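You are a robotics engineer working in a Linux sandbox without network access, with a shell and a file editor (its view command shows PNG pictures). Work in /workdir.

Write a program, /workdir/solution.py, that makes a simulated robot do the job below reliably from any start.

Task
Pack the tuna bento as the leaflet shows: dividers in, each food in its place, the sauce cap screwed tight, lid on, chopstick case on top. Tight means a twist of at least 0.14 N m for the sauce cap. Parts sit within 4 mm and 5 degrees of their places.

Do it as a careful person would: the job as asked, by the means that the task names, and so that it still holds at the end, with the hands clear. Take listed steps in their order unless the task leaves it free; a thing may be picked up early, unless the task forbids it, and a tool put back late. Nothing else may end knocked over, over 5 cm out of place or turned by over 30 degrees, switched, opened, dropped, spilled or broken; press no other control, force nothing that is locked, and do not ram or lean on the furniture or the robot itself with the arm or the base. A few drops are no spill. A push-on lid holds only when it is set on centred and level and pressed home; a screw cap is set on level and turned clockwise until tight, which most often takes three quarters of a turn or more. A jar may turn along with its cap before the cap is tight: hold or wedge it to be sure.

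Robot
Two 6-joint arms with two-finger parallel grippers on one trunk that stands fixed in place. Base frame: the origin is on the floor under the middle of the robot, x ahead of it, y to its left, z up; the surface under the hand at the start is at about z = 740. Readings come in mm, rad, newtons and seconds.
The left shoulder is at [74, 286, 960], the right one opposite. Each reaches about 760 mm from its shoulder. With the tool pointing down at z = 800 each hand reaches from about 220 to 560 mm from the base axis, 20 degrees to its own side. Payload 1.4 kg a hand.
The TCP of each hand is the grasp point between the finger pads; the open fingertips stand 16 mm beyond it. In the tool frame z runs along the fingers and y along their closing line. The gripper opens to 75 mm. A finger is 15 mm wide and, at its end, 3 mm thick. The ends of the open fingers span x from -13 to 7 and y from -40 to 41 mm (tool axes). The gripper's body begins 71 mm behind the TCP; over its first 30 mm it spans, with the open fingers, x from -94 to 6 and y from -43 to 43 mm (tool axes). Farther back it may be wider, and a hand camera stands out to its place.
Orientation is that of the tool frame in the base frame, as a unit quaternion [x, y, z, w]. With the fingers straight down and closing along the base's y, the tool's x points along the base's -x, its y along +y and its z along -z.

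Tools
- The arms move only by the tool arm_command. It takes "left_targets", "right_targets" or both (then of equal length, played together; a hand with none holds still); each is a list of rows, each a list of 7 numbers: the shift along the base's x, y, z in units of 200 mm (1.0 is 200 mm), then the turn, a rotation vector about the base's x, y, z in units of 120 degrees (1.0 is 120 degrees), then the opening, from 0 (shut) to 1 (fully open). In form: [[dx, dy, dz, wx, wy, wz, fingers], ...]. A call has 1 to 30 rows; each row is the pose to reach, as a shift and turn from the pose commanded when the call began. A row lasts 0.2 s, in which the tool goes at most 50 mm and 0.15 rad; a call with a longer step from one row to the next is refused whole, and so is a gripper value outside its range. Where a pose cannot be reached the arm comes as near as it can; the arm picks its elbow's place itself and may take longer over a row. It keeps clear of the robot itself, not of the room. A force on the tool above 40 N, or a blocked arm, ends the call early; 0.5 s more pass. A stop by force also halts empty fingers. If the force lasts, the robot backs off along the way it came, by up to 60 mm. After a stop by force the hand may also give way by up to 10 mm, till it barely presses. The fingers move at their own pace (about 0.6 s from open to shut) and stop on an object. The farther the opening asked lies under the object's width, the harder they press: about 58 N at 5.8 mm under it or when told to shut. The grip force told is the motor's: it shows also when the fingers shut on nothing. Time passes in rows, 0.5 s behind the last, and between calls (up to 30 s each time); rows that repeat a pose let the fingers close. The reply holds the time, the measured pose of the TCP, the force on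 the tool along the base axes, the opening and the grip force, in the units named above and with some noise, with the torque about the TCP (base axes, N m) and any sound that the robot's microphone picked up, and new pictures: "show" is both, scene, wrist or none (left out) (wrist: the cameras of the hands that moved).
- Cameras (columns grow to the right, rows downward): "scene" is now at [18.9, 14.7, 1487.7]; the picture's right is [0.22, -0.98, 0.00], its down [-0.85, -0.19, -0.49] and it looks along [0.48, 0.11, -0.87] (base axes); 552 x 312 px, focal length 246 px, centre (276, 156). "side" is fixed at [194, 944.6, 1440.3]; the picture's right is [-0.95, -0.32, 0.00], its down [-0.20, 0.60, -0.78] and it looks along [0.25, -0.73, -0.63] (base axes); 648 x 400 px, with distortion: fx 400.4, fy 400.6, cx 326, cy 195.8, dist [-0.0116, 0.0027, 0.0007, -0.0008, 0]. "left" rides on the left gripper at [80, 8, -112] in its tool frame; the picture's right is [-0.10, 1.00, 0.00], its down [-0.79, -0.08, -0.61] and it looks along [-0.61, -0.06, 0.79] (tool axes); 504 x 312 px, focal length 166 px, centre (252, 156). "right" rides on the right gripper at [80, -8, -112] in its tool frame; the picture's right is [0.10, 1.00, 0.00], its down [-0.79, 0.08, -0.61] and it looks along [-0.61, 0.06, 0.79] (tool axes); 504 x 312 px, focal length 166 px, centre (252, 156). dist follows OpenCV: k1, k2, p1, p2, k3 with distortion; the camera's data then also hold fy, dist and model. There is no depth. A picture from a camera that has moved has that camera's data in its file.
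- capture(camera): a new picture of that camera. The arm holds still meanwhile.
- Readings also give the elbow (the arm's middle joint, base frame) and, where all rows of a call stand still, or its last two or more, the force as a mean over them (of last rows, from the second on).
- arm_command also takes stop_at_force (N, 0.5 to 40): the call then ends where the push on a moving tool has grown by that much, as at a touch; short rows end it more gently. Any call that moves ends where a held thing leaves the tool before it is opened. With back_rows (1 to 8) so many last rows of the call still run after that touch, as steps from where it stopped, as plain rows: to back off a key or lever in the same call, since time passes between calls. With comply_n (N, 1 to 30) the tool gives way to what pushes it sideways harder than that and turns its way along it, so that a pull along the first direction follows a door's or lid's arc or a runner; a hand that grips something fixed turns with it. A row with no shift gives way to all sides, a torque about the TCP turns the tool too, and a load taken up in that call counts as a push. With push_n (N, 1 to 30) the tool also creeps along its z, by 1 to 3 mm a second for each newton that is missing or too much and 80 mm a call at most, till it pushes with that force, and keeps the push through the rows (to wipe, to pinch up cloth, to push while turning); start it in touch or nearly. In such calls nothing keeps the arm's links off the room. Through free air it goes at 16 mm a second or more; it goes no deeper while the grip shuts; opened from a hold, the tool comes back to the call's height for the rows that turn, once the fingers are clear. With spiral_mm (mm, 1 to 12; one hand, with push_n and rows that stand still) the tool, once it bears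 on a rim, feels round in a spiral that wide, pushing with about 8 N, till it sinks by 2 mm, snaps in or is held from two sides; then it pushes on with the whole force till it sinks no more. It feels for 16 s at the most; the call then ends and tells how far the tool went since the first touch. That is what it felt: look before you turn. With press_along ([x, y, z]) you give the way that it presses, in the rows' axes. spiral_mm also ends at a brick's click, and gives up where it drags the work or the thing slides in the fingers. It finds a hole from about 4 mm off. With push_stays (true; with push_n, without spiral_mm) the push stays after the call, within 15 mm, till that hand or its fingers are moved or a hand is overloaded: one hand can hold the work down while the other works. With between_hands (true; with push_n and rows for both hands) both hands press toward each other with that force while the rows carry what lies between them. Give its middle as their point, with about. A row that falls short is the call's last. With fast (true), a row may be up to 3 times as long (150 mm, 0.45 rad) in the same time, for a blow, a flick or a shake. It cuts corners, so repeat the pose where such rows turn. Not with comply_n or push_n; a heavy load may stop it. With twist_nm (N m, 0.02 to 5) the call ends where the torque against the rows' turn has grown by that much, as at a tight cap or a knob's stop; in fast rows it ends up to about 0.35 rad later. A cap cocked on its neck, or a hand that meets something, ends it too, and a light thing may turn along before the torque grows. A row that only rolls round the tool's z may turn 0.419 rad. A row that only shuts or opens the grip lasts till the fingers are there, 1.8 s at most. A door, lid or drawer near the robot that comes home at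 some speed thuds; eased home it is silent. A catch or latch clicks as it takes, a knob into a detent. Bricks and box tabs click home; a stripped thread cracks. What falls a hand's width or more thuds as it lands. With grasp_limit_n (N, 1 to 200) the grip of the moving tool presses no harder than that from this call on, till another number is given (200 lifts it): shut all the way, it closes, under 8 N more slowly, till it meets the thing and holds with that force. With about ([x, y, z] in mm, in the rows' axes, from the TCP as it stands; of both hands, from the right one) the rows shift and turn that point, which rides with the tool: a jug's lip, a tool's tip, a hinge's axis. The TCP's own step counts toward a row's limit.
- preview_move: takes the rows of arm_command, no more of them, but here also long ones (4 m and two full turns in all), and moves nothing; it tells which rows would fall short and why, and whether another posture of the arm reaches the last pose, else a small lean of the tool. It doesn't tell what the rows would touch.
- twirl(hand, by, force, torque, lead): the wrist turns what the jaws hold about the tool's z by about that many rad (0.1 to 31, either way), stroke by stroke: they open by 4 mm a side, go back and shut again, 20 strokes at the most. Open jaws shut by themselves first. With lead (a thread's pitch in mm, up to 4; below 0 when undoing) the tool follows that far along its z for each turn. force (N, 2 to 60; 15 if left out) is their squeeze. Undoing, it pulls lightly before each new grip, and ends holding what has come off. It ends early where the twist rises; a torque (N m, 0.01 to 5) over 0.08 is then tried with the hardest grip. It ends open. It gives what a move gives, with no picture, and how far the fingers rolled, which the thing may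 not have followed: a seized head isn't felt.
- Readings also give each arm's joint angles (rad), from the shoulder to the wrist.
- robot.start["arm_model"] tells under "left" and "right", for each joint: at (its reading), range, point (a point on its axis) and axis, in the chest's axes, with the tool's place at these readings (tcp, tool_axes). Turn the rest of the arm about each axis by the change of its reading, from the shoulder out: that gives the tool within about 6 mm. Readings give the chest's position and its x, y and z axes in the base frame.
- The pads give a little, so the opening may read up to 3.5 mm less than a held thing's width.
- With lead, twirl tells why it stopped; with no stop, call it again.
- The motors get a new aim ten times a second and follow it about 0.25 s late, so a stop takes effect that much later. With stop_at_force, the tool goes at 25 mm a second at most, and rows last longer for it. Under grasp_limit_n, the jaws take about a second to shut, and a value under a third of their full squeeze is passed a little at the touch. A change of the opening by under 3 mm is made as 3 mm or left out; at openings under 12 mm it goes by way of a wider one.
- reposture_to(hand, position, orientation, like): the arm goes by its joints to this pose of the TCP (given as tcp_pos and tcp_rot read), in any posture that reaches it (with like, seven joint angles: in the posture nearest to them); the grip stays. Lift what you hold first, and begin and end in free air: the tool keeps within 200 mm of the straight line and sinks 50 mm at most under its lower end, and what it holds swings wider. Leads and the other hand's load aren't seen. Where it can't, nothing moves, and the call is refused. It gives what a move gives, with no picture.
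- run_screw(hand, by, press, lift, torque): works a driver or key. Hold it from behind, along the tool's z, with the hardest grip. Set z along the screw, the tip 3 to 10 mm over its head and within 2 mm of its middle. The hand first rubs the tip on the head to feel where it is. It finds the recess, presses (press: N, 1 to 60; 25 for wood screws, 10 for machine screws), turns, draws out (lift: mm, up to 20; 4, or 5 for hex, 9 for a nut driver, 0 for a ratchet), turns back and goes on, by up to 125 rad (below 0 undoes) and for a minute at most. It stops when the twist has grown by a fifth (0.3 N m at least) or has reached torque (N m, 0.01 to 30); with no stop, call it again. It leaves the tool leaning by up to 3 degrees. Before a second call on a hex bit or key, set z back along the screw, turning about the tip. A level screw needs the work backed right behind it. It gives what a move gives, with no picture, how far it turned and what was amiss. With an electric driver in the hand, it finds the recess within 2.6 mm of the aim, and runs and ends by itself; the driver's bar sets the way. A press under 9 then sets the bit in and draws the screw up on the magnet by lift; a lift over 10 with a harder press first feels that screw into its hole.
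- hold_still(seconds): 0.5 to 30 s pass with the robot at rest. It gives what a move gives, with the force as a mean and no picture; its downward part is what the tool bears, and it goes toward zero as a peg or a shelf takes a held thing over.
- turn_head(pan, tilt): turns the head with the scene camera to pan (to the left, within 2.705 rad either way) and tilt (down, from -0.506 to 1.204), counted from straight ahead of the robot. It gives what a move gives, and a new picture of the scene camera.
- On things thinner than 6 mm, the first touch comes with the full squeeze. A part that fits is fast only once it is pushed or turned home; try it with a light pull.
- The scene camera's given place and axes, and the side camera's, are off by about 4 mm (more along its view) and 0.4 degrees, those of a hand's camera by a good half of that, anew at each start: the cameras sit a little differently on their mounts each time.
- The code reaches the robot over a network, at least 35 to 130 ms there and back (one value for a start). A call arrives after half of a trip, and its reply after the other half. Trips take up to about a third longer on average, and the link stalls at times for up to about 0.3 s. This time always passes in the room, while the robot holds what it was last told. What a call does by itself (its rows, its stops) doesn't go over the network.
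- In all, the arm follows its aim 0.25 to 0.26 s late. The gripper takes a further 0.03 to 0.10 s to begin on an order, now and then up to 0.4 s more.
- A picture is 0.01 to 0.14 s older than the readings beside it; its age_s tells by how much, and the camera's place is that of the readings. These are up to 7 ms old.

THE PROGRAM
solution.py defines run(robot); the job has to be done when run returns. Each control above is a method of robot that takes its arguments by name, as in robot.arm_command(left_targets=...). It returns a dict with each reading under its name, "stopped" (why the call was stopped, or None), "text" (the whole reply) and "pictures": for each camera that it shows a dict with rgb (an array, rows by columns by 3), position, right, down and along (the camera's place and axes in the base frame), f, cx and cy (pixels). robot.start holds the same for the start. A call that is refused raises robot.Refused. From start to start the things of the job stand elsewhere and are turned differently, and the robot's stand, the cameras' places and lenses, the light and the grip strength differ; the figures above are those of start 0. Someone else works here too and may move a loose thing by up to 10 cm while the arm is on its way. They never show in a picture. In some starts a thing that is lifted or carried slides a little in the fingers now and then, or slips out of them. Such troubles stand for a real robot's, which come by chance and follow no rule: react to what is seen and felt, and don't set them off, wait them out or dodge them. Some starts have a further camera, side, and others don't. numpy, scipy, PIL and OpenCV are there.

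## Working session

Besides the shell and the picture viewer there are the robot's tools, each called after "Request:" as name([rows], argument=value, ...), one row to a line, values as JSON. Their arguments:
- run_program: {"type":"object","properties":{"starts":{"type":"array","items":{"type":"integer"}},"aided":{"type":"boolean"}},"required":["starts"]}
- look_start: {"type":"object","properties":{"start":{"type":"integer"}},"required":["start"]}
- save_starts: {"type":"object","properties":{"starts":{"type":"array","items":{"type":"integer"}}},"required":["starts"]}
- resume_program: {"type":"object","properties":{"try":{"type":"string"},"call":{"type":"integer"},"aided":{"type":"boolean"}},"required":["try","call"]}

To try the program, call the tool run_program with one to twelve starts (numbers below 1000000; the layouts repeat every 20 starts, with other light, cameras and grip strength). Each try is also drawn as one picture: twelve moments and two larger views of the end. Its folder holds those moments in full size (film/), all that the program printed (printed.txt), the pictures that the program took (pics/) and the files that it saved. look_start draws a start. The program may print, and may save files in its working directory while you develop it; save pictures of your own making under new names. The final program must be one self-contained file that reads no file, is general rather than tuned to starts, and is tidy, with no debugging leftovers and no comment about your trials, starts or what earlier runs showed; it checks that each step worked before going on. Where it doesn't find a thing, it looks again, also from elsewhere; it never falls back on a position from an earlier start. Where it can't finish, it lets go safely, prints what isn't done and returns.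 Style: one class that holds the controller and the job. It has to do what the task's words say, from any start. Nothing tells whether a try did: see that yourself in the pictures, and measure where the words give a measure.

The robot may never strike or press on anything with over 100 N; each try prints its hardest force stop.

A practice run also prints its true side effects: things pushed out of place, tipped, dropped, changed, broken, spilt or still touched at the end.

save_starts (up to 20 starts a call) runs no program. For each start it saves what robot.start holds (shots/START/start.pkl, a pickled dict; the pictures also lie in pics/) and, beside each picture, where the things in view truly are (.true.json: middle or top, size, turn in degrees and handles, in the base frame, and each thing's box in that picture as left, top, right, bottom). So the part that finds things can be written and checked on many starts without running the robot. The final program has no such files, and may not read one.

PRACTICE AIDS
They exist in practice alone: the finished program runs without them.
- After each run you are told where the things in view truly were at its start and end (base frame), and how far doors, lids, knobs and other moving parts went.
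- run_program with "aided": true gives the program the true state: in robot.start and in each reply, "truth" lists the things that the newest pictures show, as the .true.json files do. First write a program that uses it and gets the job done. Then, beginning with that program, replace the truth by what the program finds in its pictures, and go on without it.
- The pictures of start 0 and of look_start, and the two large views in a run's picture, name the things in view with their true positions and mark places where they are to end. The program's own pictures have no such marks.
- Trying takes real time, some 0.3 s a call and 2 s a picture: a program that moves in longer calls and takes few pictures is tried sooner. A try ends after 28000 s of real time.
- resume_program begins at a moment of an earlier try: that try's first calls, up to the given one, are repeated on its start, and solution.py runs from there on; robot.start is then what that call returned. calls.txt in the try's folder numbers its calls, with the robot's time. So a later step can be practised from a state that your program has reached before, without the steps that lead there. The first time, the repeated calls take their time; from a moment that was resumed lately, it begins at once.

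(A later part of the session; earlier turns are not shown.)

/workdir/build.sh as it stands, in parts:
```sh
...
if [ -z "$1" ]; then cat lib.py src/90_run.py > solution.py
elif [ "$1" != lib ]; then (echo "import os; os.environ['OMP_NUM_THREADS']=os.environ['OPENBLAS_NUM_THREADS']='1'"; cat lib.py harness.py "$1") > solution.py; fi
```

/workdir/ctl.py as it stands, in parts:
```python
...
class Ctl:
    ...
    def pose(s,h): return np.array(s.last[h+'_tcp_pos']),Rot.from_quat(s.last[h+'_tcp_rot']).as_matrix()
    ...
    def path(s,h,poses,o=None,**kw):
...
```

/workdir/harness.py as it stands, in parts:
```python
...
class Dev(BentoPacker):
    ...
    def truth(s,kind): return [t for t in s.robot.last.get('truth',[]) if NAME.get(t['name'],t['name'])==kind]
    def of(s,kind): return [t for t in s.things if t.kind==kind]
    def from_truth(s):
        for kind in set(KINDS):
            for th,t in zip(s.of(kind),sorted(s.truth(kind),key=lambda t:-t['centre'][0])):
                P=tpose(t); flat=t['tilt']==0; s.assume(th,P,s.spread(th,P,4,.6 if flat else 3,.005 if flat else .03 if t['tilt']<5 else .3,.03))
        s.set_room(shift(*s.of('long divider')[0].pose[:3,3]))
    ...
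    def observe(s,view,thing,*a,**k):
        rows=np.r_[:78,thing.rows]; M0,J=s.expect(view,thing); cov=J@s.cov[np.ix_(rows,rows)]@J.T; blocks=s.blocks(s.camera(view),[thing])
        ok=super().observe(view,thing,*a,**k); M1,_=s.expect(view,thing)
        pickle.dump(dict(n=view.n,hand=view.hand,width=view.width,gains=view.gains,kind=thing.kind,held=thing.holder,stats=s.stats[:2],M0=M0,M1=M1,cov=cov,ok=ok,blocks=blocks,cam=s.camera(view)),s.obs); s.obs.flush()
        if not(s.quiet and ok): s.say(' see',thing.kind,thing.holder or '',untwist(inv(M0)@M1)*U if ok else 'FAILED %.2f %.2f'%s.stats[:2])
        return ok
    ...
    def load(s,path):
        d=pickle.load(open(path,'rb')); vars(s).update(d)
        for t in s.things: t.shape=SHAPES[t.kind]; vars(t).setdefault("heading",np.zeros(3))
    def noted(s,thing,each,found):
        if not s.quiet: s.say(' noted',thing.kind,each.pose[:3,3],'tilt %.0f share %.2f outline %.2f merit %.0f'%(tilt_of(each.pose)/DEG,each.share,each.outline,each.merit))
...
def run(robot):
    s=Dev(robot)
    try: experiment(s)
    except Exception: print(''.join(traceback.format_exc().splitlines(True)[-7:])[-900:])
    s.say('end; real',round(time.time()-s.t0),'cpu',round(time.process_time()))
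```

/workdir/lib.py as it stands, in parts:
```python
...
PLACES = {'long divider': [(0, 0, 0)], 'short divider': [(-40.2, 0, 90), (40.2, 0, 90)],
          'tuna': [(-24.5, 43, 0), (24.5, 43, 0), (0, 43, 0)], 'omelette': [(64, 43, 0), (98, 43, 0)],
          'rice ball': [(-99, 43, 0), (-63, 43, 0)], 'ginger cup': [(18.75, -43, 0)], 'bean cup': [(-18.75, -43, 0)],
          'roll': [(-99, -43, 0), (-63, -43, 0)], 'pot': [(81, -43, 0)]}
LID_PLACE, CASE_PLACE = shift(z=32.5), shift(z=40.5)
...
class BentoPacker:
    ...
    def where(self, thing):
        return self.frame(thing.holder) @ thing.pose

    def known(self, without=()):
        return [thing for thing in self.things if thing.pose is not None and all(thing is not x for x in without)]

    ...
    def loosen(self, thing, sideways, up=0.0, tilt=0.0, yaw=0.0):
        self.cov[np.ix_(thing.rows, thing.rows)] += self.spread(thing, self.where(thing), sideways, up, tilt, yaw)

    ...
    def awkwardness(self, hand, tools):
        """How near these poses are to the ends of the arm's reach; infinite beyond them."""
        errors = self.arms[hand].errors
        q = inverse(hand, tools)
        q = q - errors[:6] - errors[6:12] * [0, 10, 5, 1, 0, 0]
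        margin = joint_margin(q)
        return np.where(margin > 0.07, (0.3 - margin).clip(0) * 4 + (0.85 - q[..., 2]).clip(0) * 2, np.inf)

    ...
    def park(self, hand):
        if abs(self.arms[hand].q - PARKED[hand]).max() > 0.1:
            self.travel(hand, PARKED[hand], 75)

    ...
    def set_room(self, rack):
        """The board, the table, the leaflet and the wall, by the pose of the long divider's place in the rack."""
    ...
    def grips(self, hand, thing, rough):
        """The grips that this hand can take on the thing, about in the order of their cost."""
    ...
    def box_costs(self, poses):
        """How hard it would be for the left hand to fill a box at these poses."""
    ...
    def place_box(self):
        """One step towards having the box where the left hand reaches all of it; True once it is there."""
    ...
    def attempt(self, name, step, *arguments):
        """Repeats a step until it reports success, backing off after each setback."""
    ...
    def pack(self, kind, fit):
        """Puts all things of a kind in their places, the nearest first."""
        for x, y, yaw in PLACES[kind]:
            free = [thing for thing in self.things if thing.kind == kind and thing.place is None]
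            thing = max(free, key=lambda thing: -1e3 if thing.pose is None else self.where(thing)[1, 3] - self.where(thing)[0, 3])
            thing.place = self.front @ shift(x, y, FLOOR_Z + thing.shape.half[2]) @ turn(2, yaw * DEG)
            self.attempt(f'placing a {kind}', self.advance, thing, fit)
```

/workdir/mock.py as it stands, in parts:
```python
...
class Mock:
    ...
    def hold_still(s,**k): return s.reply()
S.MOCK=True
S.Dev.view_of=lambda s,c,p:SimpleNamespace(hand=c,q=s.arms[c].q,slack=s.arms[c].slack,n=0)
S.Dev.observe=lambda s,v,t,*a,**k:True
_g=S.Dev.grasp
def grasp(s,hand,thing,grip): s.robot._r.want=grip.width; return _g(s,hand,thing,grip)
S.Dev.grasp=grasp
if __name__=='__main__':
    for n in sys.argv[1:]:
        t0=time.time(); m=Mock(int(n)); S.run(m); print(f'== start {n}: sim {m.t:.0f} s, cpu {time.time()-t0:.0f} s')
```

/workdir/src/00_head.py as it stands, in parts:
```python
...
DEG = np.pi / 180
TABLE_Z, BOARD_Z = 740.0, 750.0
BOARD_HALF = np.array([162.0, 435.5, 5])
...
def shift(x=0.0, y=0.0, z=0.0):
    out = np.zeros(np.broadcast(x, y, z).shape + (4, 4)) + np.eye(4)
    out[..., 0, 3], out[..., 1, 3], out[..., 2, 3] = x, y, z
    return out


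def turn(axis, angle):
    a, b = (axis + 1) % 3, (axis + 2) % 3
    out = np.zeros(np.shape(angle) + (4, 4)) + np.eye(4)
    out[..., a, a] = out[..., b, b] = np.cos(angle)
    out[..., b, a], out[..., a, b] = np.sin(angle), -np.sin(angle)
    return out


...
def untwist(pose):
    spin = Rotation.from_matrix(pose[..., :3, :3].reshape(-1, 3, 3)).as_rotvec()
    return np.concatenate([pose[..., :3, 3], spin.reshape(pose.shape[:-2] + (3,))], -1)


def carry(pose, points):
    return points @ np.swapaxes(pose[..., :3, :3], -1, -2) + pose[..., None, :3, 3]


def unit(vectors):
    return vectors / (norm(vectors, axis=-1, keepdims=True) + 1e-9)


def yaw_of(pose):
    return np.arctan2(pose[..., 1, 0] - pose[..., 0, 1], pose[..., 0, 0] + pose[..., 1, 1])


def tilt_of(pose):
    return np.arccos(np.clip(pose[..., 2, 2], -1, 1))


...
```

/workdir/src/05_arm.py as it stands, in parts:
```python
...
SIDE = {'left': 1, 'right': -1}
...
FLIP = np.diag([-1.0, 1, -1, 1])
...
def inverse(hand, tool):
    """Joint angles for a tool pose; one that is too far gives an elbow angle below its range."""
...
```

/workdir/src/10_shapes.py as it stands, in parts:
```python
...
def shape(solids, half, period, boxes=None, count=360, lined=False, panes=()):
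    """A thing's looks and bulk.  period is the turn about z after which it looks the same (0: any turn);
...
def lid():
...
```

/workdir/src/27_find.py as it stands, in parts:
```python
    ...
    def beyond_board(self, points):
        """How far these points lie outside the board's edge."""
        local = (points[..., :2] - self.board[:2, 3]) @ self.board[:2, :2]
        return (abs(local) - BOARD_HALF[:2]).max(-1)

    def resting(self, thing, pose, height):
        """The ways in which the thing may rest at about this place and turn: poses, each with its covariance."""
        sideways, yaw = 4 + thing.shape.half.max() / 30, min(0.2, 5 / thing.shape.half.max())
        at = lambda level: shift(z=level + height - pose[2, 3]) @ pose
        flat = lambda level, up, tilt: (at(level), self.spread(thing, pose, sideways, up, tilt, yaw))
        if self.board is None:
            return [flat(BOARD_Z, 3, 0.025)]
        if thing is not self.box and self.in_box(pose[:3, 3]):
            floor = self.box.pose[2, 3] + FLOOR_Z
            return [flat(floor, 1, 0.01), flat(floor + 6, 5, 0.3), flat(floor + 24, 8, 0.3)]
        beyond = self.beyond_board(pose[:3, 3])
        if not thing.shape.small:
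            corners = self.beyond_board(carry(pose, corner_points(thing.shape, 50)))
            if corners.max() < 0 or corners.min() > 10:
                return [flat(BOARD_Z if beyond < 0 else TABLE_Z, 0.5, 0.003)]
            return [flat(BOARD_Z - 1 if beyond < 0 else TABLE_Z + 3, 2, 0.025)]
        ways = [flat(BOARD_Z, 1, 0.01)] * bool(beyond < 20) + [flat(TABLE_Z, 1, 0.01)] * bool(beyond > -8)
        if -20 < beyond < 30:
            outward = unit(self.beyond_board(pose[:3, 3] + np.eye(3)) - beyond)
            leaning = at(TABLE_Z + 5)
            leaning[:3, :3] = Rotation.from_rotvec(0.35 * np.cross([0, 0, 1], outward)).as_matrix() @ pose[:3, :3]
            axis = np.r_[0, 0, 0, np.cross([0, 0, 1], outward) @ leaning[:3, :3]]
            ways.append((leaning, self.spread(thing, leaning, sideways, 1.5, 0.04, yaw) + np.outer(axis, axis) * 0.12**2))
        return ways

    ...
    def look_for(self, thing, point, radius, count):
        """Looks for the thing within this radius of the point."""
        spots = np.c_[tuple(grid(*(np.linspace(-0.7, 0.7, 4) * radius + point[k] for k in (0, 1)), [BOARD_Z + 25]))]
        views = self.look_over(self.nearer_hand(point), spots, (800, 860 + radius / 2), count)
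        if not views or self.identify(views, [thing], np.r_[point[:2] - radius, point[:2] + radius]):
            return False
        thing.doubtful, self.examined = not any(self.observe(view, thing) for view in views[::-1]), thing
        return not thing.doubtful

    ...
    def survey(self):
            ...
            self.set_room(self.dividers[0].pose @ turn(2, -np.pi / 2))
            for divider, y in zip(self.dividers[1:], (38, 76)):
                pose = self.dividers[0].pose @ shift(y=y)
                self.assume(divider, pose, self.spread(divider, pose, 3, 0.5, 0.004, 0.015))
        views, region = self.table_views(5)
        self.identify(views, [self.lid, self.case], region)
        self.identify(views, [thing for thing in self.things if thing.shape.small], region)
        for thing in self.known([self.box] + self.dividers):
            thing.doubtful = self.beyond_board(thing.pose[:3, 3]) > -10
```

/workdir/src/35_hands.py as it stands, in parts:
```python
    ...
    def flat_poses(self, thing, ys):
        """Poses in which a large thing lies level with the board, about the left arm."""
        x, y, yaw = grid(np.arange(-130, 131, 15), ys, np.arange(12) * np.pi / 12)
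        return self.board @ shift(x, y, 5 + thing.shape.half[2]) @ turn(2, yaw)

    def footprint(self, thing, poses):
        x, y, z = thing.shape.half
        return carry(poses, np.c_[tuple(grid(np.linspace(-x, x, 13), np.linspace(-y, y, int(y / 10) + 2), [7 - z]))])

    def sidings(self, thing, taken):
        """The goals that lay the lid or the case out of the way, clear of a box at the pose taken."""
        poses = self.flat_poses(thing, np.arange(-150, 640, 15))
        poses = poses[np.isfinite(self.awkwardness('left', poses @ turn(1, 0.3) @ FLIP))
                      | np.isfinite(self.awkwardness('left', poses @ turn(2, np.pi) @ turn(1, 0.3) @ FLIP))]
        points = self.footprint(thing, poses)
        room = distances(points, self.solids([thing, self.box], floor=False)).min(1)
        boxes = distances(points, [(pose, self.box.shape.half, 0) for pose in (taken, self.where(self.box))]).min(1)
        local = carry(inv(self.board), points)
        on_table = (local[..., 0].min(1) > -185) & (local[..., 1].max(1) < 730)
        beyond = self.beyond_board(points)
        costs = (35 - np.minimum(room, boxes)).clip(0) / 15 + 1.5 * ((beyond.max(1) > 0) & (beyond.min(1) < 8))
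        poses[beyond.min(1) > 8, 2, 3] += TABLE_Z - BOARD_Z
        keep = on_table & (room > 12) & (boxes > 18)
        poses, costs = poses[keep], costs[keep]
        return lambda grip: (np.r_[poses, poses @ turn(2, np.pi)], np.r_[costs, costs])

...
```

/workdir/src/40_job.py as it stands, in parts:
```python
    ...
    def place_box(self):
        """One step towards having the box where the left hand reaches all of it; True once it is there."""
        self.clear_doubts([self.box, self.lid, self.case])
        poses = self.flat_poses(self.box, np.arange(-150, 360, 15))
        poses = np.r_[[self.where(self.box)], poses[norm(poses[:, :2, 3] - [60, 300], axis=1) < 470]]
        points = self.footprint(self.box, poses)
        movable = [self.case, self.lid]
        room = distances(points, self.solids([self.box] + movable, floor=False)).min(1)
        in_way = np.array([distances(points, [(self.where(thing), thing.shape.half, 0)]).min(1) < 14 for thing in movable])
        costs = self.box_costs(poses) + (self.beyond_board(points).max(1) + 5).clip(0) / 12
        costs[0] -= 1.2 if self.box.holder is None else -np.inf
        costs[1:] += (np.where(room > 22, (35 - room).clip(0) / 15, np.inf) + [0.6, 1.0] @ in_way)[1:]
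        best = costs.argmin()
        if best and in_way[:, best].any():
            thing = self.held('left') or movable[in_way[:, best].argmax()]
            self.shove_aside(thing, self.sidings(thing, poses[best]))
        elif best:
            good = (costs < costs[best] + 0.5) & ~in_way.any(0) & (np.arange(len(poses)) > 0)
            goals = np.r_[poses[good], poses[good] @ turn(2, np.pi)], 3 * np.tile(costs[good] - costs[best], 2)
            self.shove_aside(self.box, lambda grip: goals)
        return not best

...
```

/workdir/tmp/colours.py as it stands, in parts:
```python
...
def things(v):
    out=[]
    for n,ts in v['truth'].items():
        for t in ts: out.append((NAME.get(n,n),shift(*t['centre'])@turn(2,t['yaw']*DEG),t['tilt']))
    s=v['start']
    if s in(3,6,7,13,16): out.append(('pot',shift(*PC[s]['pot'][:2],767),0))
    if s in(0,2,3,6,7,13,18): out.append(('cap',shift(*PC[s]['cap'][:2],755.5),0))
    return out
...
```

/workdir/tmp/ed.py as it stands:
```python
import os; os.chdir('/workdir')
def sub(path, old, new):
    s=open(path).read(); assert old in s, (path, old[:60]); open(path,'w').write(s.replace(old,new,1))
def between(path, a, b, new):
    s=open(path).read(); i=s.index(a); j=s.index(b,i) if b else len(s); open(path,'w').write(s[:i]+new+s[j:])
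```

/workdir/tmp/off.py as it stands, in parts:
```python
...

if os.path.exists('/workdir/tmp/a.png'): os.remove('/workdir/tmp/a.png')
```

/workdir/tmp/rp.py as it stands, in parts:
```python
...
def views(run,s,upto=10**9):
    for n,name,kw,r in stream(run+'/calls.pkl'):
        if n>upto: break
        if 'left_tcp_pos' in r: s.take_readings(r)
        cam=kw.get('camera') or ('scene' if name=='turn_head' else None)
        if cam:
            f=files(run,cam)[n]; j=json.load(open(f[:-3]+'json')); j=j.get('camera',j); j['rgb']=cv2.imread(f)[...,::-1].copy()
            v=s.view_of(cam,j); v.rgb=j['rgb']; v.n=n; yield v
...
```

```bash
cd /workdir; python - <<'E'
import sys; sys.path.insert(0,'tmp')
from ed import *
sub('src/27_find.py',"if -20 < beyond < 30:","if -8 < beyond < 30:")
sub('src/27_find.py',"bool(beyond < 20) + [flat(TABLE_Z, 1, 0.01)] * bool(beyond > -8)","bool(beyond < 14) + [flat(TABLE_Z, 1, 0.01)] * bool(beyond > 0)")
sub('src/27_find.py',"""        thing.doubtful, self.examined = not any(self.observe(view, thing) for view in views[::-1]), thing
""","""        if thing.shape.small and -16 < self.beyond_board(self.where(thing)[:3, 3]) < 34:
            self.loosen(thing, 2, 3, 0.12)
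        thing.doubtful, self.examined = not any([self.observe(view, thing) for view in views]), thing
""")
sub('src/27_find.py',"self.beyond_board(thing.pose[:3, 3]) > -10","self.beyond_board(thing.pose[:3, 3]) > -14")
between('mock.py',"S.MOCK=True",None,'''S.MOCK=True
S.Dev.view_of=lambda s,c,p:SimpleNamespace(hand=c,q=s.arms[c].q,slack=s.arms[c].slack,n=0)
S.Dev.observe=lambda s,v,t,*a,**k:True
S.Dev.shown=lambda s,v,t:0
def look_for(s,thing,*a): thing.doubtful=False; return True
S.Dev.look_for=look_for
_f=S.Dev.face_fan
S.Dev.face_fan=lambda s:True
_g=S.Dev.grasp
def grasp(s,hand,thing,grip): s.robot._r.want=grip.width; return _g(s,hand,thing,grip)
S.Dev.grasp=grasp
def survey(s):
    n=s.robot._r.n; arms=s.arms; s.load(f'/workdir/runs/{"023" if n<10 else "024"}_start{n}/survey.state'); s.arms=arms
    for a in arms.values(): a.margin=15
    for h in SIDE: s.arms[h].errors[:]=0
    T=s.robot.start['truth']; off=s.dividers[0].pose[:3,3]-[t for t in T if t['name']=='long divider'][0]['centre']; off[2]=0
    for th in s.things[1:3]+s.things[6:]:
        if th.pose is None: th.pose=shift(430,-300,767.8)@turn(1,np.pi/2)
        th.pose=shift(*-off)@th.pose; th.tumbled=False
    keep={id(t):t.pose for t in s.things}; s.from_truth(); s.set_room(s.dividers[0].pose@turn(2,np.pi/2))
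    s.pot.pose=shift(*s.pot.pose[:2,3],767.8 if n in(11,18) else 764.5)@turn(1,np.pi/2*(n in(11,18)))
    for th in s.things[6:17]:
        t=min(s.truth(th.kind),key=lambda t:norm(t['centre']-th.pose[:3,3])); b=s.beyond_board(th.pose[:3,3]); out=unit(s.beyond_board(th.pose[:3,3]+np.eye(3))-b)
        if t['tilt']==90 and th.kind=='rice ball': continue
        if t['tilt']==90 and th.kind=='tuna': th.pose=th.pose@turn(1,np.pi/2)
        elif t['tilt']: th.pose[:3,:3]=Rotation.from_rotvec(t['tilt']*DEG*np.cross([0,0,1],out)).as_matrix()@th.pose[:3,:3]
    for h in SIDE: s.park(h)
S.Dev.survey=survey
if __name__=='__main__':
    for n in sys.argv[1:]:
        t0=time.time(); m=Mock(int(n)); print('== start',n); S.run(m); print(f'   sim {m.t:.0f} s, cpu {time.time()-t0:.0f} s')
''')
sub('harness.py',"""    def noted(s""","""    def pick(s,th,way):
        if th.holder!=way.hand:
            g=way.grip; T=s.where(th)@g.pose; a=untwist(inv(g.pose)@g.held)[3:]/DEG
            s.say('PICK',th.kind,way.hand,s.where(th)[:3,3],'tilt %.0f tool tilt %.0f askew %.0f open %.0f/%.0f cost %.1f/%.1f'%(tilt_of(s.where(th))/DEG,tilt_of(T@FLIP)/DEG,norm(a),g.opening,g.width,g.cost,way.cost),'->',way.goal[:3,3],'yaw %.0f tilt %.0f'%(yaw_of(way.goal)/DEG,tilt_of(way.goal)/DEG))
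        return super().pick(th,way)
    def noted(s""")
E
cat > exp/m1.py <<'E'
def experiment(s):
    s.survey()
    if not os.environ.get('V'):
        say=s.say; L=[]
        def pick(th,way):
            if th.holder!=way.hand: L.append(f"{th.kind[:4]}{way.hand[0].upper()}{way.cost:.1f}"+('*' if norm(untwist(inv(way.grip.pose)@way.grip.held))>.01 else ''))
            BentoPacker.pick(s,th,way)
        s.pick=pick
    try:
        s.attempt('box',s.place_box); print('  box',s.box.pose[:3,3],'yaw %.0f'%(yaw_of(s.box.pose)/DEG),'cost',s.box_costs(s.box.pose[None]),'rack',s.board[:2,3]-[57,4.5])
        for kind in PLACES: s.pack(kind,s.slot_in if 'divider' in kind else s.lay_in)
        s.lid.place,s.case.place=LID_PLACE,CASE_PLACE
        s.attempt('lid',s.advance,s.lid,s.press_on); s.attempt('case',s.advance,s.case,s.lay_on)
    finally:
        if not os.environ.get('V'): print('  ',*L)
E
./build.sh exp/m1.py; V=1 timeout 500 python mock.py 4 2>&1 | cut -c1-220 | head -60
```

```text
== start 4
[4] t=9 PICK lid left [344. 408. 761.] tilt 0 tool tilt 0 askew 0 open 53/33 cost 0.0/0.0 -> [315.  594.5 751. ] yaw 90 tilt 0
[20] t=33 PICK box left [470.  20. 777.] tilt 0 tool tilt 0 askew 0 open 25/5 cost 0.0/0.0 -> [465.  294.5 777.5] yaw -90 tilt 0
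  box [464.9 294.3 777.5] yaw -90 cost [0.3] rack [343.  20.]
[37] t=62 PICK long divider left [343.  20. 767.] tilt 0 tool tilt 0 askew 0 open 25/5 cost 0.0/0.0 -> [464.9 294.3 777. ] yaw -90 tilt 0
[58] t=89 PICK short divider left [267.  20. 767.] tilt 0 tool tilt 0 askew 0 open 25/5 cost 0.0/0.0 -> [464.9 334.5 777. ] yaw -0 tilt 0
[79] t=119 PICK short divider left [305.  20. 767.] tilt 0 tool tilt 0 askew 0 open 25/5 cost 0.0/0.0 -> [464.9 254.1 777. ] yaw -0 tilt 0
[100] t=150 PICK tuna right [ 292. -363.  758.] tilt 0 tool tilt 0 askew 0 open 42/22 cost 0.1/0.1 -> [346.   22.5 758. ] yaw 90 tilt 0
[117] t=179 PICK tuna left [346.   22.4 758. ] tilt 0 tool tilt 0 askew 0 open 42/22 cost 0.1/0.6 -> [507.9 318.8 768. ] yaw 90 tilt 0
[139] t=213 PICK tuna right [ 430. -265.  758.] tilt 0 tool tilt 0 askew 0 open 64/44 cost 0.1/0.1 -> [346.   22.5 758. ] yaw 0 tilt 0
[156] t=243 PICK tuna left [346.   22.4 758. ] tilt 0 tool tilt 0 askew 0 open 42/22 cost 0.1/0.7 -> [507.9 269.8 768. ] yaw 90 tilt 0
[179] t=281 PICK tuna right [ 514. -289.  758.] tilt 0 tool tilt 0 askew 0 open 42/22 cost 0.1/0.1 -> [346.   22.5 758. ] yaw 90 tilt 0
[196] t=310 PICK tuna left [346.   22.4 758. ] tilt 0 tool tilt 0 askew 0 open 64/44 cost 0.1/0.5 -> [507.9 294.3 768. ] yaw -90 tilt 0
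[217] t=351 PICK omelette right [ 410. -382.  761.] tilt 0 tool tilt 0 askew 0 open 62/42 cost 0.1/0.3 -> [346.   22.5 761. ] yaw 0 tilt 0
[234] t=380 PICK omelette left [346.   22.4 761. ] tilt 0 tool tilt 0 askew 0 open 62/42 cost 0.4/0.7 -> [507.9 230.3 771. ] yaw -90 tilt 0
[255] t=416 PICK omelette right [ 541. -374.  761.] tilt 0 tool tilt 0 askew 0 open 62/42 cost 0.2/0.3 -> [346.   22.5 761. ] yaw -180 tilt 0
[272] t=449 PICK omelette left [346.   22.4 761. ] tilt 0 tool tilt 0 askew 0 open 62/42 cost 0.4/0.8 -> [507.9 196.3 771. ] yaw -90 tilt 0
[292] t=483 PICK rice ball right [ 601. -179.  754.] tilt 0 tool tilt 25 askew 0 open 51/31 cost 1.2/1.2 -> [346.   22.5 764.5] yaw 90 tilt 0
[309] t=513 PICK rice ball left [346.   22.4 764.5] tilt 0 tool tilt 0 askew 0 open 68/48 cost 0.1/1.0 -> [507.9 393.3 774.5] yaw 90 tilt 0
[329] t=547 PICK rice ball right [ 589. -266.  760.] tilt 18 tool tilt 17 askew 0 open 51/31 cost 1.4/1.4 -> [346.   22.5 764.5] yaw 150 tilt 0
[348] t=580 PICK rice ball left [345.9  22.4 764.5] tilt 0 tool tilt 0 askew 0 open 68/48 cost 0.1/1.0 -> [507.9 357.3 774.5] yaw -90 tilt 0
[369] t=617 PICK ginger cup left [ 340. -152.  763.] tilt 0 tool tilt 16 askew 0 open 55/35 cost 0.9/1.1 -> [421.9 275.6 773. ] yaw -0 tilt 0
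[391] t=650 PICK bean cup left [ 258. -167.  763.] tilt 0 tool tilt 8 askew 0 open 55/35 cost 0.7/0.8 -> [421.9 313.1 773. ] yaw 30 tilt 0
[412] t=687 PICK roll right [ 224. -105.  757.] tilt 22 tool tilt 30 askew 0 open 52/32 cost 1.7/3.2 -> [346.   22.5 763.1] yaw 120 tilt 4
[430] t=720 PICK roll left [345.2  22.1 762. ] tilt 0 tool tilt 8 askew 0 open 52/32 cost 0.6/0.6 -> [421.9 393.3 772. ] yaw 30 tilt 0
[451] t=757 PICK roll left [ 271. -264.  762.] tilt 0 tool tilt 35 askew 0 open 52/32 cost 1.2/2.6 -> [421.9 357.3 772. ] yaw 30 tilt 0
[471] t=790 PICK pot right [ 508.7 -437.4  764.5] tilt 0 tool tilt 0 askew 0 open 56/36 cost 0.0/0.1 -> [346.   22.5 764.5] yaw 145 tilt 0
[489] t=827 PICK pot left [346.   22.4 764.5] tilt 0 tool tilt 0 askew 0 open 56/36 cost 0.1/0.5 -> [421.9 213.3 774.5] yaw -0 tilt 0
[510] t=865 PICK lid left [315.  594.4 751. ] tilt 0 tool tilt 0 askew 0 open 53/33 cost 0.0/0.0 -> [464.9 294.3 810. ] yaw -90 tilt 0
[533] t=907 PICK case left [214.   97.  752.4] tilt 1 tool tilt 7 askew 7 open 30/22 cost 1.3/1.4 -> [464.9 294.3 818. ] yaw 90 tilt 0
[551] t=931 end; real 21 cpu 22
   sim 931 s, cpu 21 s
```

```bash
cd /workdir; (timeout 550 python mock.py 0 1 2 3 5 6 7 8 9 > tmp/o0.txt 2>&1 & timeout 550 python mock.py 10 11 12 13 14 15 16 17 18 19 > tmp/o1.txt 2>&1; wait); cat tmp/o0.txt tmp/o1.txt | grep -v "end; real\|^  File\|^    [a-z~^]" | uniq | cut -c1-420
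```

```text
== start 0
box: the lid cannot be moved
   caseL0.5
         ~~~~~~~~~~^^^
RuntimeError: box did not succeed

   sim 38 s, cpu 20 s
== start 1
  box [464.9 294.5 777.5] yaw 90 cost [0.2] rack [343. 170.]
   boxL0.0 longL0.0 shorL0.0 shorL0.0 tunaL1.6 tunaR0.3 tunaL0.5 tunaR0.1 tunaL0.5 omelL2.6 omelR0.3 omelL0.9 riceL2.8 riceR1.2 riceL1.5 gingL0.4 beanL1.3 rollL0.6 rollR0.1 rollL0.6 potR0.1 potL0.5 lidL0.0 caseL2.6*
   sim 809 s, cpu 13 s
== start 2
  box [464.9 294.5 777.5] yaw -90 cost [0.2] rack [343.  20.]
   caseL0.6 lidL0.0 boxL0.2 longL0.0 shorL0.0 shorL0.0 tunaL1.4 tunaR0.1 tunaL0.7 tunaR0.1 tunaL0.5 omelR0.3 omelL0.7 omelR0.3 omelL0.8 riceL2.6 riceR1.0 riceL1.0 gingR0.3 gingL0.5 beanR0.3 beanL0.5 rollR0.1 rollL0.6 rollR0.1 rollL0.3 potL0.5 lidL0.0 caseL0.3
   sim 955 s, cpu 18 s
== start 3
box: the case cannot be moved
  
         ~~~~~~~~~~^^^
RuntimeError: box did not succeed

   sim 9 s, cpu 13 s
== start 5
box: the lid cannot be moved
   caseL0.1
         ~~~~~~~~~~^^^
RuntimeError: box did not succeed

   sim 41 s, cpu 15 s
== start 6
box: the lid cannot be moved
   caseL1.0
         ~~~~~~~~~~^^^
RuntimeError: box did not succeed

   sim 37 s, cpu 16 s
== start 7
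  box [507.1 272.6 777.5] yaw 91 cost [0.5] rack [385.9 222. ]
   boxL0.0 longL0.0 shorL0.0 shorL0.0 tunaL1.0 tunaL1.5 tunaL2.3 omelR0.7 omelL0.7 omelR0.7 omelL0.7 riceL2.5 riceR2.1 riceL1.0 gingL1.8 beanR1.3 beanL0.4 rollL0.7 rollL0.6 potL1.1 lidL0.3 caseL0.3
   sim 729 s, cpu 12 s
== start 8
box: the lid cannot be moved
   caseL2.4
         ~~~~~~~~~~^^^
RuntimeError: box did not succeed

   sim 36 s, cpu 15 s
== start 9
box: the lid cannot be moved
   caseL1.4
         ~~~~~~~~~~^^^
RuntimeError: box did not succeed

   sim 37 s, cpu 14 s
== start 10
box: the lid cannot be moved
   caseL2.6
         ~~~~~~~~~~^^^
RuntimeError: box did not succeed

   sim 35 s, cpu 9 s
== start 11
  box [469.9 409.5 777.5] yaw 105 cost [0.1] rack [393. 120.]
   caseL0.3 lidL0.7 boxL0.0 longL0.0 shorL0.0 shorL0.0 tunaL0.6 tunaR0.1 tunaL0.7 tunaR0.1 tunaL0.5 omelR0.7 omelL0.8 omelR0.3 omelL0.9 riceL2.8 riceR1.4 riceL1.1 gingL2.3 beanL1.3 rollL0.4 rollL2.0 potR0.1 potL2.9 potL0.5 lidL0.5 caseL0.3
   sim 895 s, cpu 16 s
== start 12
box: the lid cannot be moved
   caseL0.7
         ~~~~~~~~~~^^^
RuntimeError: box did not succeed

   sim 38 s, cpu 13 s
== start 13
  box [464.9 294.5 777.5] yaw 90 cost [0.2] rack [343.  20.]
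   caseL0.3 lidL4.2 boxL0.2 longL0.0 shorL0.0 shorL0.0 tunaL1.4 tunaR0.1 tunaL0.6 tunaR0.1 tunaL0.5 omelR0.3 omelL0.8 omelR0.3 omelL0.9 riceR1.2 riceL1.4 riceR1.1 riceL1.2 gingR0.1 gingL0.4 beanR0.3 beanL0.4 rollL1.2 rollR0.3 rollL0.3 potL1.0 lidL0.8 caseL0.3
   sim 976 s, cpu 18 s
== start 14
  box [464.4 286.3 777.5] yaw -91 cost [0.3] rack [338.1  28. ]
   caseL0.3 lidL0.0 boxL0.2 longL0.0 shorL0.0 shorL0.0 tunaL2.0 tunaR0.1 tunaL0.7 tunaR0.1 tunaL0.5 omelR0.3 omelL0.7 omelR0.3 omelL0.8 riceR0.4 riceL1.0 riceR1.4 riceL1.0 gingR0.1 gingL0.5 beanR0.3 beanL0.5 rollL0.7 rollR0.3 rollL0.3 potL0.5 lidL0.0 caseL0.3
   sim 986 s, cpu 19 s
== start 15
box: the lid cannot be moved
   caseL2.7
         ~~~~~~~~~~^^^
RuntimeError: box did not succeed

   sim 38 s, cpu 16 s
== start 16
  box [464.9 294.5 777.5] yaw -90 cost [0.2] rack [343.  20.]
   caseL0.4 lidL0.3 boxL0.0 longL0.0 shorL0.0 shorL0.0 tunaR1.8 tunaR2.3 tunaL0.7 tunaR0.1 tunaL0.6 tunaR0.1 tunaL0.5 omelR0.3 omelL0.7 omelR0.3 omelL0.8 riceR1.0 riceL1.0 riceR1.4 riceL1.0 gingL1.1 beanR2.8 beanL0.5 rollL2.2 rollL2.9 potL1.7 lidL0.2 caseL0.3
   sim 959 s, cpu 23 s
== start 17
box: the lid cannot be moved
   caseL0.3
         ~~~~~~~~~~^^^
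RuntimeError: box did not succeed

   sim 40 s, cpu 15 s
== start 18
  box [514.9 294.5 777.5] yaw -90 cost [0.1] rack [393. 170.]
   caseL0.6 boxL0.0 longL0.0 shorL0.0 shorL0.0 tunaL2.0 tunaR1.1 tunaL1.1 tunaR1.1 tunaL0.6 omelR1.6 omelL0.9 omelR1.5 omelL0.9 riceL2.6 riceR2.5 riceL1.3 gingL1.3 beanL3.1 rollL0.9 rollL0.3 potR3.1 potL0.5 lidL0.0 caseL0.4
   sim 827 s, cpu 15 s
== start 19
box: the lid cannot be moved
   caseL0.3
         ~~~~~~~~~~^^^
RuntimeError: box did not succeed

   sim 38 s, cpu 20 s
```

```bash
cd /workdir; cat > tmp/top.py <<'E'
import sys; sys.path.insert(0,'/workdir')
from mock import *
def top(s,extra=(),k=.3,label=''):
    im=np.full((int(700*k),int(1500*k),3),255,np.uint8); P=lambda p:np.c_[(950-p[:,1])*k,(850-p[:,0])*k].round().astype(np.int32)
    def rect(T,h,c): cv2.polylines(im,[P(carry(T,np.array([[1,1,0],[1,-1,0],[-1,-1,0],[-1,1,0]])*h))],True,c,1)
    rect(s.board,BOARD_HALF,(0,160,200)); rect(s.board@shift(110,0),[302,750,0],(150,150,150))
    for y in(300,-300):
        for r in(500,600): cv2.circle(im,tuple(P(np.array([[60,y]]))[0].tolist()),int(r*k),(220,220,220))
    for t in s.known(): rect(s.where(t),t.shape.half,{'box':(0,0,255),'lid':(0,0,0),'case':(255,0,255)}.get(t.kind,(0,130,0)))
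    for T,h in extra: rect(T,h,(255,0,0))
    cv2.putText(im,label,(3,12),0,.45,(0,0,0)); return im
if __name__=='__main__':
    ims=[]
    for n in map(int,sys.argv[1:]):
        s=Dev(Mock(n)); s.quiet=True; s.survey(); E=[]; sd=s.sidings
        s.sidings=lambda th,taken:(E.append((taken,s.box.shape.half)),sd(th,taken))[1]; s.say=lambda*a:0
        try:
            while not s.place_box(): pass
        except RuntimeError as e: pass
        ims.append(top(s,E[-1:],label=f'{n} {s.box_costs(np.array([s.box.pose]+[e[0] for e in E[-1:]])).round(1)}'))
    while len(ims)%3: ims.append(ims[0]*0)
    cv2.imwrite('/workdir/tmp/a.png',np.vstack([np.hstack(ims[k:k+3]) for k in range(0,len(ims),3)]))
E
python tmp/top.py 0 3 5 6 8 9 10 12 15 17 19 2
```

```text
(no output)
```

View /workdir/tmp/a.png

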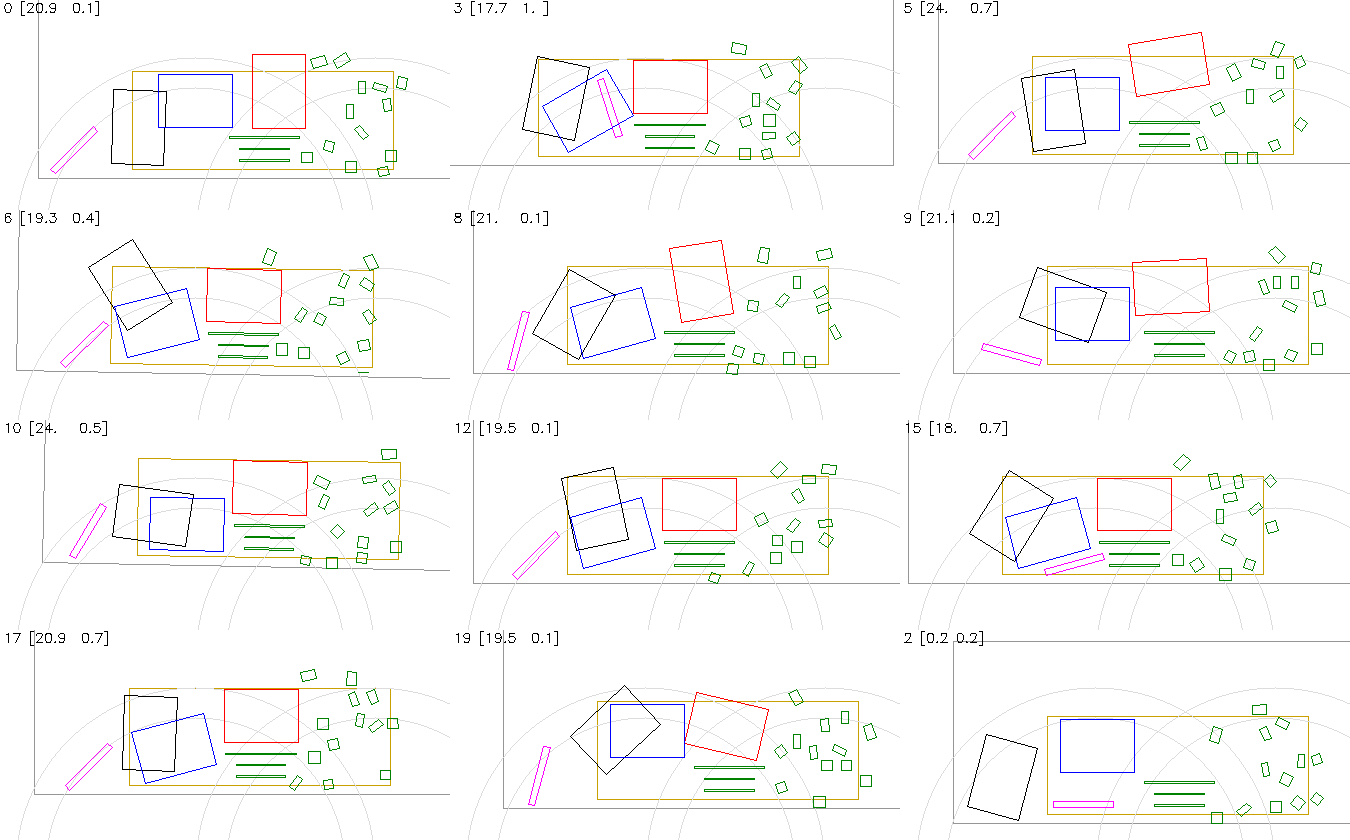

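```bash
cd /workdir; python - <<'E'
import sys; sys.path.insert(0,'tmp')
from ed import *
between('src/35_hands.py',"        poses = poses[np.isfinite(self.awkwardness('left', poses @ turn(1, 0.3)","        points = self.footprint(thing, poses)","        poses = poses[norm(poses[:, :2, 3] - [60, 300], axis=1) < 610]\n")
sub('src/35_hands.py',"np.arange(-130, 131, 15), ys","np.arange(-175, 171, 15), ys")
sub('src/35_hands.py',"on_table = (local[..., 0].min(1) > -185) & (local[..., 1].max(1) < 730)","on_table = (local[..., 0].min(1) > -215) & (local[..., 1].max(1) < 750)")
sub('src/40_job.py',"movable = [self.case, self.lid]","movable = [self.lid, self.case]")
sub('src/40_job.py',"[0.6, 1.0] @ in_way","[1.0, 0.6] @ in_way")
E
./build.sh exp/m1.py; python tmp/top.py 0 3 5 6 8 9 10 12 15 17 19 2;  (timeout 550 python mock.py 0 3 5 6 8 9 > tmp/o0.txt 2>&1 & timeout 550 python mock.py 10 12 15 17 19 > tmp/o1.txt 2>&1; wait); cat tmp/o0.txt tmp/o1.txt | grep -v "end; real\|^  File\|^    [a-z~^]" | uniq | cut -c1-420
```

```text
== start 0
  box [515.  299.6 777.5] yaw -90 cost [0.1] rack [393.  70.]
   lidL0.0 caseL0.5 boxL0.3 longL0.0 shorL0.0 shorL0.0 tunaR1.0 tunaL1.0 tunaR1.0 tunaL1.0 tunaR1.1 tunaL0.6 omelR1.2 omelL1.0 omelR1.2 omelL0.8 riceR2.3 riceL1.2 riceR2.3 riceL1.3 gingL0.6 beanR1.4 beanL0.4 rollL1.1 rollR1.5 rollL0.3 potL1.5 lidL0.1 caseL0.4
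   sim 983 s, cpu 23 s
== start 3
  box [481.9 492.5 777.5] yaw -60 cost [1.] rack [435. 218.]
   lidL0.7 caseL1.6 boxL0.0 longL0.0 shorL0.0 shorL0.0 tunaL1.2 tunaL2.2 tunaL1.5 tunaL2.5 omelR2.0 omelL1.3 omelR1.4 omelL1.3 riceR7.9* riceL1.2 riceR2.2 riceL1.3 gingL1.8 beanL0.4 rollL0.3 rollL0.3 potL0.5 lidL0.8 caseL1.3
   sim 833 s, cpu 18 s
== start 5
  box [475.  344.5 777.5] yaw 90 cost [0.8] rack [443.  70.]
   lidL0.1 caseL0.1 boxL1.3 longL0.0 shorL0.0 shorL0.0 tunaL0.8 tunaR0.9 tunaL0.5 tunaR0.9 tunaL0.5 omelR1.9 omelL0.8 omelR1.7 omelL1.2 riceR2.1 riceL1.2 riceR6.9* riceL1.2 gingR1.0 gingL0.4 beanL2.3 rollR1.2 rollL0.3 rollR2.5 rollL0.3 potL1.7 lidL0.0 caseL0.8
   sim 972 s, cpu 20 s
== start 6
  box [475.  428.9 777.5] yaw -76 cost [0.4] rack [438.1 139. ]
   lidL0.7 caseL2.5 boxL0.0 longL0.0 shorL0.0 shorL0.0 tunaL1.5 tunaR2.4 tunaL1.2 tunaR3.0 tunaL1.1 omelR2.3 omelL1.0 omelR2.9 omelL0.7 riceL4.4 riceL1.3 riceR6.0* riceL1.1 gingL2.4 beanL3.7 rollR2.6 rollR2.4 rollR2.4 rollR2.4 rollR2.4 rollR2.4 rollR2.4 rollR2.4 rollR2.4 rollR2.4
                        ~~~~~~^^^^^^^^^^^^^^^^^^^^^^^^^^^^^^^^^^^^^^^^^^^^^^^^^^^
RuntimeError: placing a roll did not succeed

   sim 873 s, cpu 37 s
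== start 8
  box [474.9 409.5 777.5] yaw -75 cost [0.1] rack [443. 120.]
   lidL0.3 caseL1.7 boxL0.5 longL0.0 shorL0.0 shorL0.0 tunaR2.5 tunaL1.3 tunaR2.3 tunaL1.3 tunaR2.0 tunaL1.3 omelR2.8 omelL1.2 omelR2.6 omelL1.2 riceR5.8* riceL1.7 riceR3.6 riceL1.7 gingL0.6 beanL3.1 rollL0.6 rollL0.3 potL1.7 lidL0.3 caseL1.2
   sim 889 s, cpu 20 s
== start 9
  box [504.9 309.5 777.5] yaw 90 cost [0.2] rack [443.  20.]
   lidL0.0 caseL1.4 boxL0.3 longL0.0 shorL0.0 shorL0.0 tunaL3.1 tunaR1.9 tunaL0.7 tunaR1.3 tunaL0.5 omelR1.9 omelL0.7 omelR1.9 omelL0.9 riceR2.1 riceL1.0 riceR3.6* riceL1.0 gingL1.7 beanR2.8 beanL0.4 rollL0.8 rollR1.6 rollL0.4 potR1.4 potL0.6 lidL0.0 caseL0.3
   sim 974 s, cpu 20 s
== start 10
  box [504.7 327.4 777.5] yaw -91 cost [0.5] rack [498.1  52. ]
   lidL0.3 caseL3.5 boxL1.1* longL0.0 shorL0.0 shorL0.0 tunaR3.4 tunaL1.4 tunaR2.9 tunaL1.3 tunaR4.4 tunaL1.4 omelR3.0 omelL1.3 omelR3.5 omelL1.3 riceR4.1 riceL1.8 riceR6.2* riceL1.8 gingL2.3 beanR2.7 beanL1.1 rollL0.6 rollR2.2 rollL0.4 potL1.5 lidL0.3 caseL1.3
   sim 953 s, cpu 18 s
== start 12
  box [474.9 409.5 777.5] yaw -75 cost [0.1] rack [443. 120.]
placing a rice ball: no hand can take the rice ball
   lidL0.3 caseL2.2 boxL0.0 longL0.0 shorL0.0 shorL0.0 tunaL0.9 tunaR0.3 tunaL0.9 tunaR0.3 tunaL0.5 omelR1.1 omelL0.7 omelR1.5 omelL0.7
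                        ~~~~~~^^^^^^^^^^^^^^^^^^^^^^^^^^^^^^^^^^^^^^^^^^^^^^^^^^^
RuntimeError: placing a rice ball did not succeed

   sim 488 s, cpu 13 s
== start 15
  box [475.  459.4 777.5] yaw -75 cost [0.7] rack [443. 170.]
placing a rice ball: no hand can take the rice ball
   lidL0.7 caseL1.8 boxL0.0 longL0.0 shorL0.0 shorL0.0 tunaR1.9 tunaL0.9 tunaR2.3 tunaL0.9 tunaR2.3 tunaL0.5 omelR2.7 omelL0.7 omelR3.0 omelL0.7
                        ~~~~~~^^^^^^^^^^^^^^^^^^^^^^^^^^^^^^^^^^^^^^^^^^^^^^^^^^^
RuntimeError: placing a rice ball did not succeed

   sim 535 s, cpu 13 s
== start 17
  box [455.9 370.5 777.5] yaw -75 cost [0.7] rack [439.  81.]
   lidL0.2 caseL1.8 boxL0.0 longL0.0 shorL0.0 shorL0.0 tunaL0.8 tunaR0.7 tunaL0.5 tunaR1.6 tunaL0.5 omelR1.0 omelL0.7 omelR1.5 omelL1.1 riceR6.1* riceL1.0 riceR5.2* riceL1.0 gingR0.9 gingL0.4 beanR1.0 beanL0.5 rollL0.5 rollR1.0 rollL0.3 potL2.7 lidL0.2 caseL1.2
   sim 963 s, cpu 21 s
== start 19
  box [514.9 294.5 777.5] yaw -90 cost [0.1] rack [393.  20.]
   lidL0.0 caseL0.3 boxL0.0 longL0.0 shorL0.0 shorL0.0 tunaR0.8 tunaL1.0 tunaR0.8 tunaL1.0 tunaR0.8 tunaL0.6 omelR1.0 omelL1.0 omelR1.0 omelL0.9 riceR4.7* riceL1.2 riceR0.9 riceL1.3 gingR1.0 gingL0.4 beanR1.0 beanL0.4 rollL0.7 rollL2.6 potR0.9 potL0.5 lidL0.0 caseL0.4
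   sim 1039 s, cpu 24 s
```

```bash
cd /workdir; cat > tmp/g1.py <<'E'
import sys; sys.path.insert(0,'/workdir')
from mock import *
for n in map(int,sys.argv[1:]):
    s=Dev(Mock(n)); s.quiet=True; s.survey(); allp=[t.pose for t in s.things]
    for th in s.of('rice ball'):
        for alone in(0,1):
            for t,p in zip(s.things,allp): t.pose=p if t is th or(not alone and t.shape.small and t.kind not in('tuna','omelette')) else None
            out=[]
            for h in SIDE:
                G=sorted(islice(s.grips(h,th,True),200),key=lambda g:g.cost)
                if G:
                    g=G[0]; T=th.pose@g.pose; out.append(f'{h} n={len(G)} cost {g.cost:.1f} tilt {tilt_of(T@FLIP)/DEG:.0f} askew {untwist(inv(g.pose)@g.held)[3:]/DEG} w {g.width:.0f} q {inverse(h,T).round(1)}')
            if not alone or not out0: print(n,th.pose[:3,3],'yaw %.0f tilt %.0f beyond %.0f'%(yaw_of(th.pose)/DEG,tilt_of(th.pose)/DEG,s.beyond_board(th.pose[:3,3])),'alone'*alone,*out)
            out0=out
E
python tmp/g1.py 3 5 6 7 8 10 12 15 17 | cut -c1-260
```

```text
3 [689. -12. 755.] yaw -10 tilt 0 beyond 35  right n=8 cost 7.1 tilt 47 askew [18.6 -1.5 -2.4] w 48 q [ 0.4  1.4  0.5  0.4 -0.1 -0.5]
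3 [ 636. -213.  764.] yaw 129 tilt 0 beyond 0  right n=200 cost 1.0 tilt 45 askew [0. 0. 0.] w 48 q [ 0.3  1.2  0.8  0.7 -0.7 -1.1]
5 [ 687. -306.  760.] yaw 68 tilt 20 beyond 25  right n=9 cost 6.1 tilt 30 askew [ 17.  -0. -17.] w 31 q [-0.   1.3  0.7  0.7  0.  -0.5]
5 [ 610. -161.  764.] yaw 117 tilt 0 beyond -52  right n=200 cost 1.2 tilt 25 askew [ 0. -0.  0.] w 31 q [0.2 1.1 1.  0.6 0.1 0.2]
6 [694.  53. 754.] yaw 68 tilt 0 beyond 38  left n=48 cost 2.4 tilt 45 askew [0. 0. 0.] w 31 q [-0.4  1.3  0.8  0.3 -0.  -0. ]
6 [ 677. -285.  760.] yaw -68 tilt 17 beyond 27  right n=55 cost 4.0 tilt 30 askew [-10.5   0.   10.5] w 31 q [0.  1.3 0.7 0.7 0.1 0.4]
7 [644.  12. 755.] yaw -162 tilt 0 beyond 35  left n=159 cost 3.2 tilt 45 askew [16.2 -0.  16.2] w 31 q [-0.4  1.3  0.8  0.3 -0.3 -0.3] right n=49 cost 1.7 tilt 45 askew [0. 0. 0.] w 48 q [ 0.5  1.3  0.8  0.3 -0.1 -0.1]
7 [538.  -6. 764.] yaw 19 tilt 0 beyond -71  left n=200 cost 1.3 tilt 25 askew [ 0. -0.  0.] w 31 q [-0.5  1.2  0.8  0.8 -0.3 -0.7] right n=200 cost 1.2 tilt 25 askew [ 0. -0.  0.] w 48 q [ 0.6  1.1  1.   0.6 -0.1 -0.2]
8 [ 704. -297.  754.] yaw 11 tilt 0 beyond 42  right n=93 cost 1.6 tilt 45 askew [0. 0. 0.] w 48 q [-0.   1.2  1.   0.2  0.2  0.2]
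8 [701. -94. 754.] yaw 81 tilt 0 beyond 39  right n=33 cost 3.9 tilt 45 askew [16.2 -0.  16.2] w 31 q [ 0.3  1.3  0.8  0.2 -0.1 -0.1]
10 [ 738. -346.  754.] yaw 3 tilt 0 beyond 28  right n=12 cost 3.7 tilt 45 askew [-5.3 -0.   5.3] w 48 q [-0.1  1.4  0.6  0.3 -0.   0.2]
10 [ 643. -121.  764.] yaw 156 tilt 0 beyond -71  right n=200 cost 1.6 tilt 45 askew [0. 0. 0.] w 48 q [ 0.4  1.2  1.   0.4 -0.6 -0.7]
12 [ 686. -312.  754.] yaw -4 tilt 0 beyond 24  right n=200 cost 1.5 tilt 35 askew [ 0. -0.  0.] w 48 q [-0.   1.2  0.8  0.5 -0.  -0. ]
12 [ 685. -145.  760.] yaw -133 tilt 18 beyond 23 
12 [ 685. -145.  760.] yaw -133 tilt 18 beyond 23 alone
15 [710.  12. 754.] yaw -135 tilt 0 beyond 48 
15 [710.  12. 754.] yaw -135 tilt 0 beyond 48 alone
15 [648. -96. 764.] yaw -79 tilt 0 beyond -14  right n=200 cost 1.5 tilt 35 askew [ 0. -0.  0.] w 31 q [ 0.4  1.2  0.8  0.5 -0.1 -0.1]
17 [700. -76. 754.] yaw 15 tilt 0 beyond 42  right n=5 cost 5.4 tilt 45 askew [11.   1.5 21.4] w 48 q [0.3 1.4 0.6 0.3 0.2 0.3]
17 [ 689. -221.  759.] yaw -92 tilt 15 beyond 31  right n=35 cost 4.6 tilt 32 askew [ 10.5   0.  -10.5] w 31 q [ 0.1  1.3  0.7  0.6  0.1 -0.3]
```

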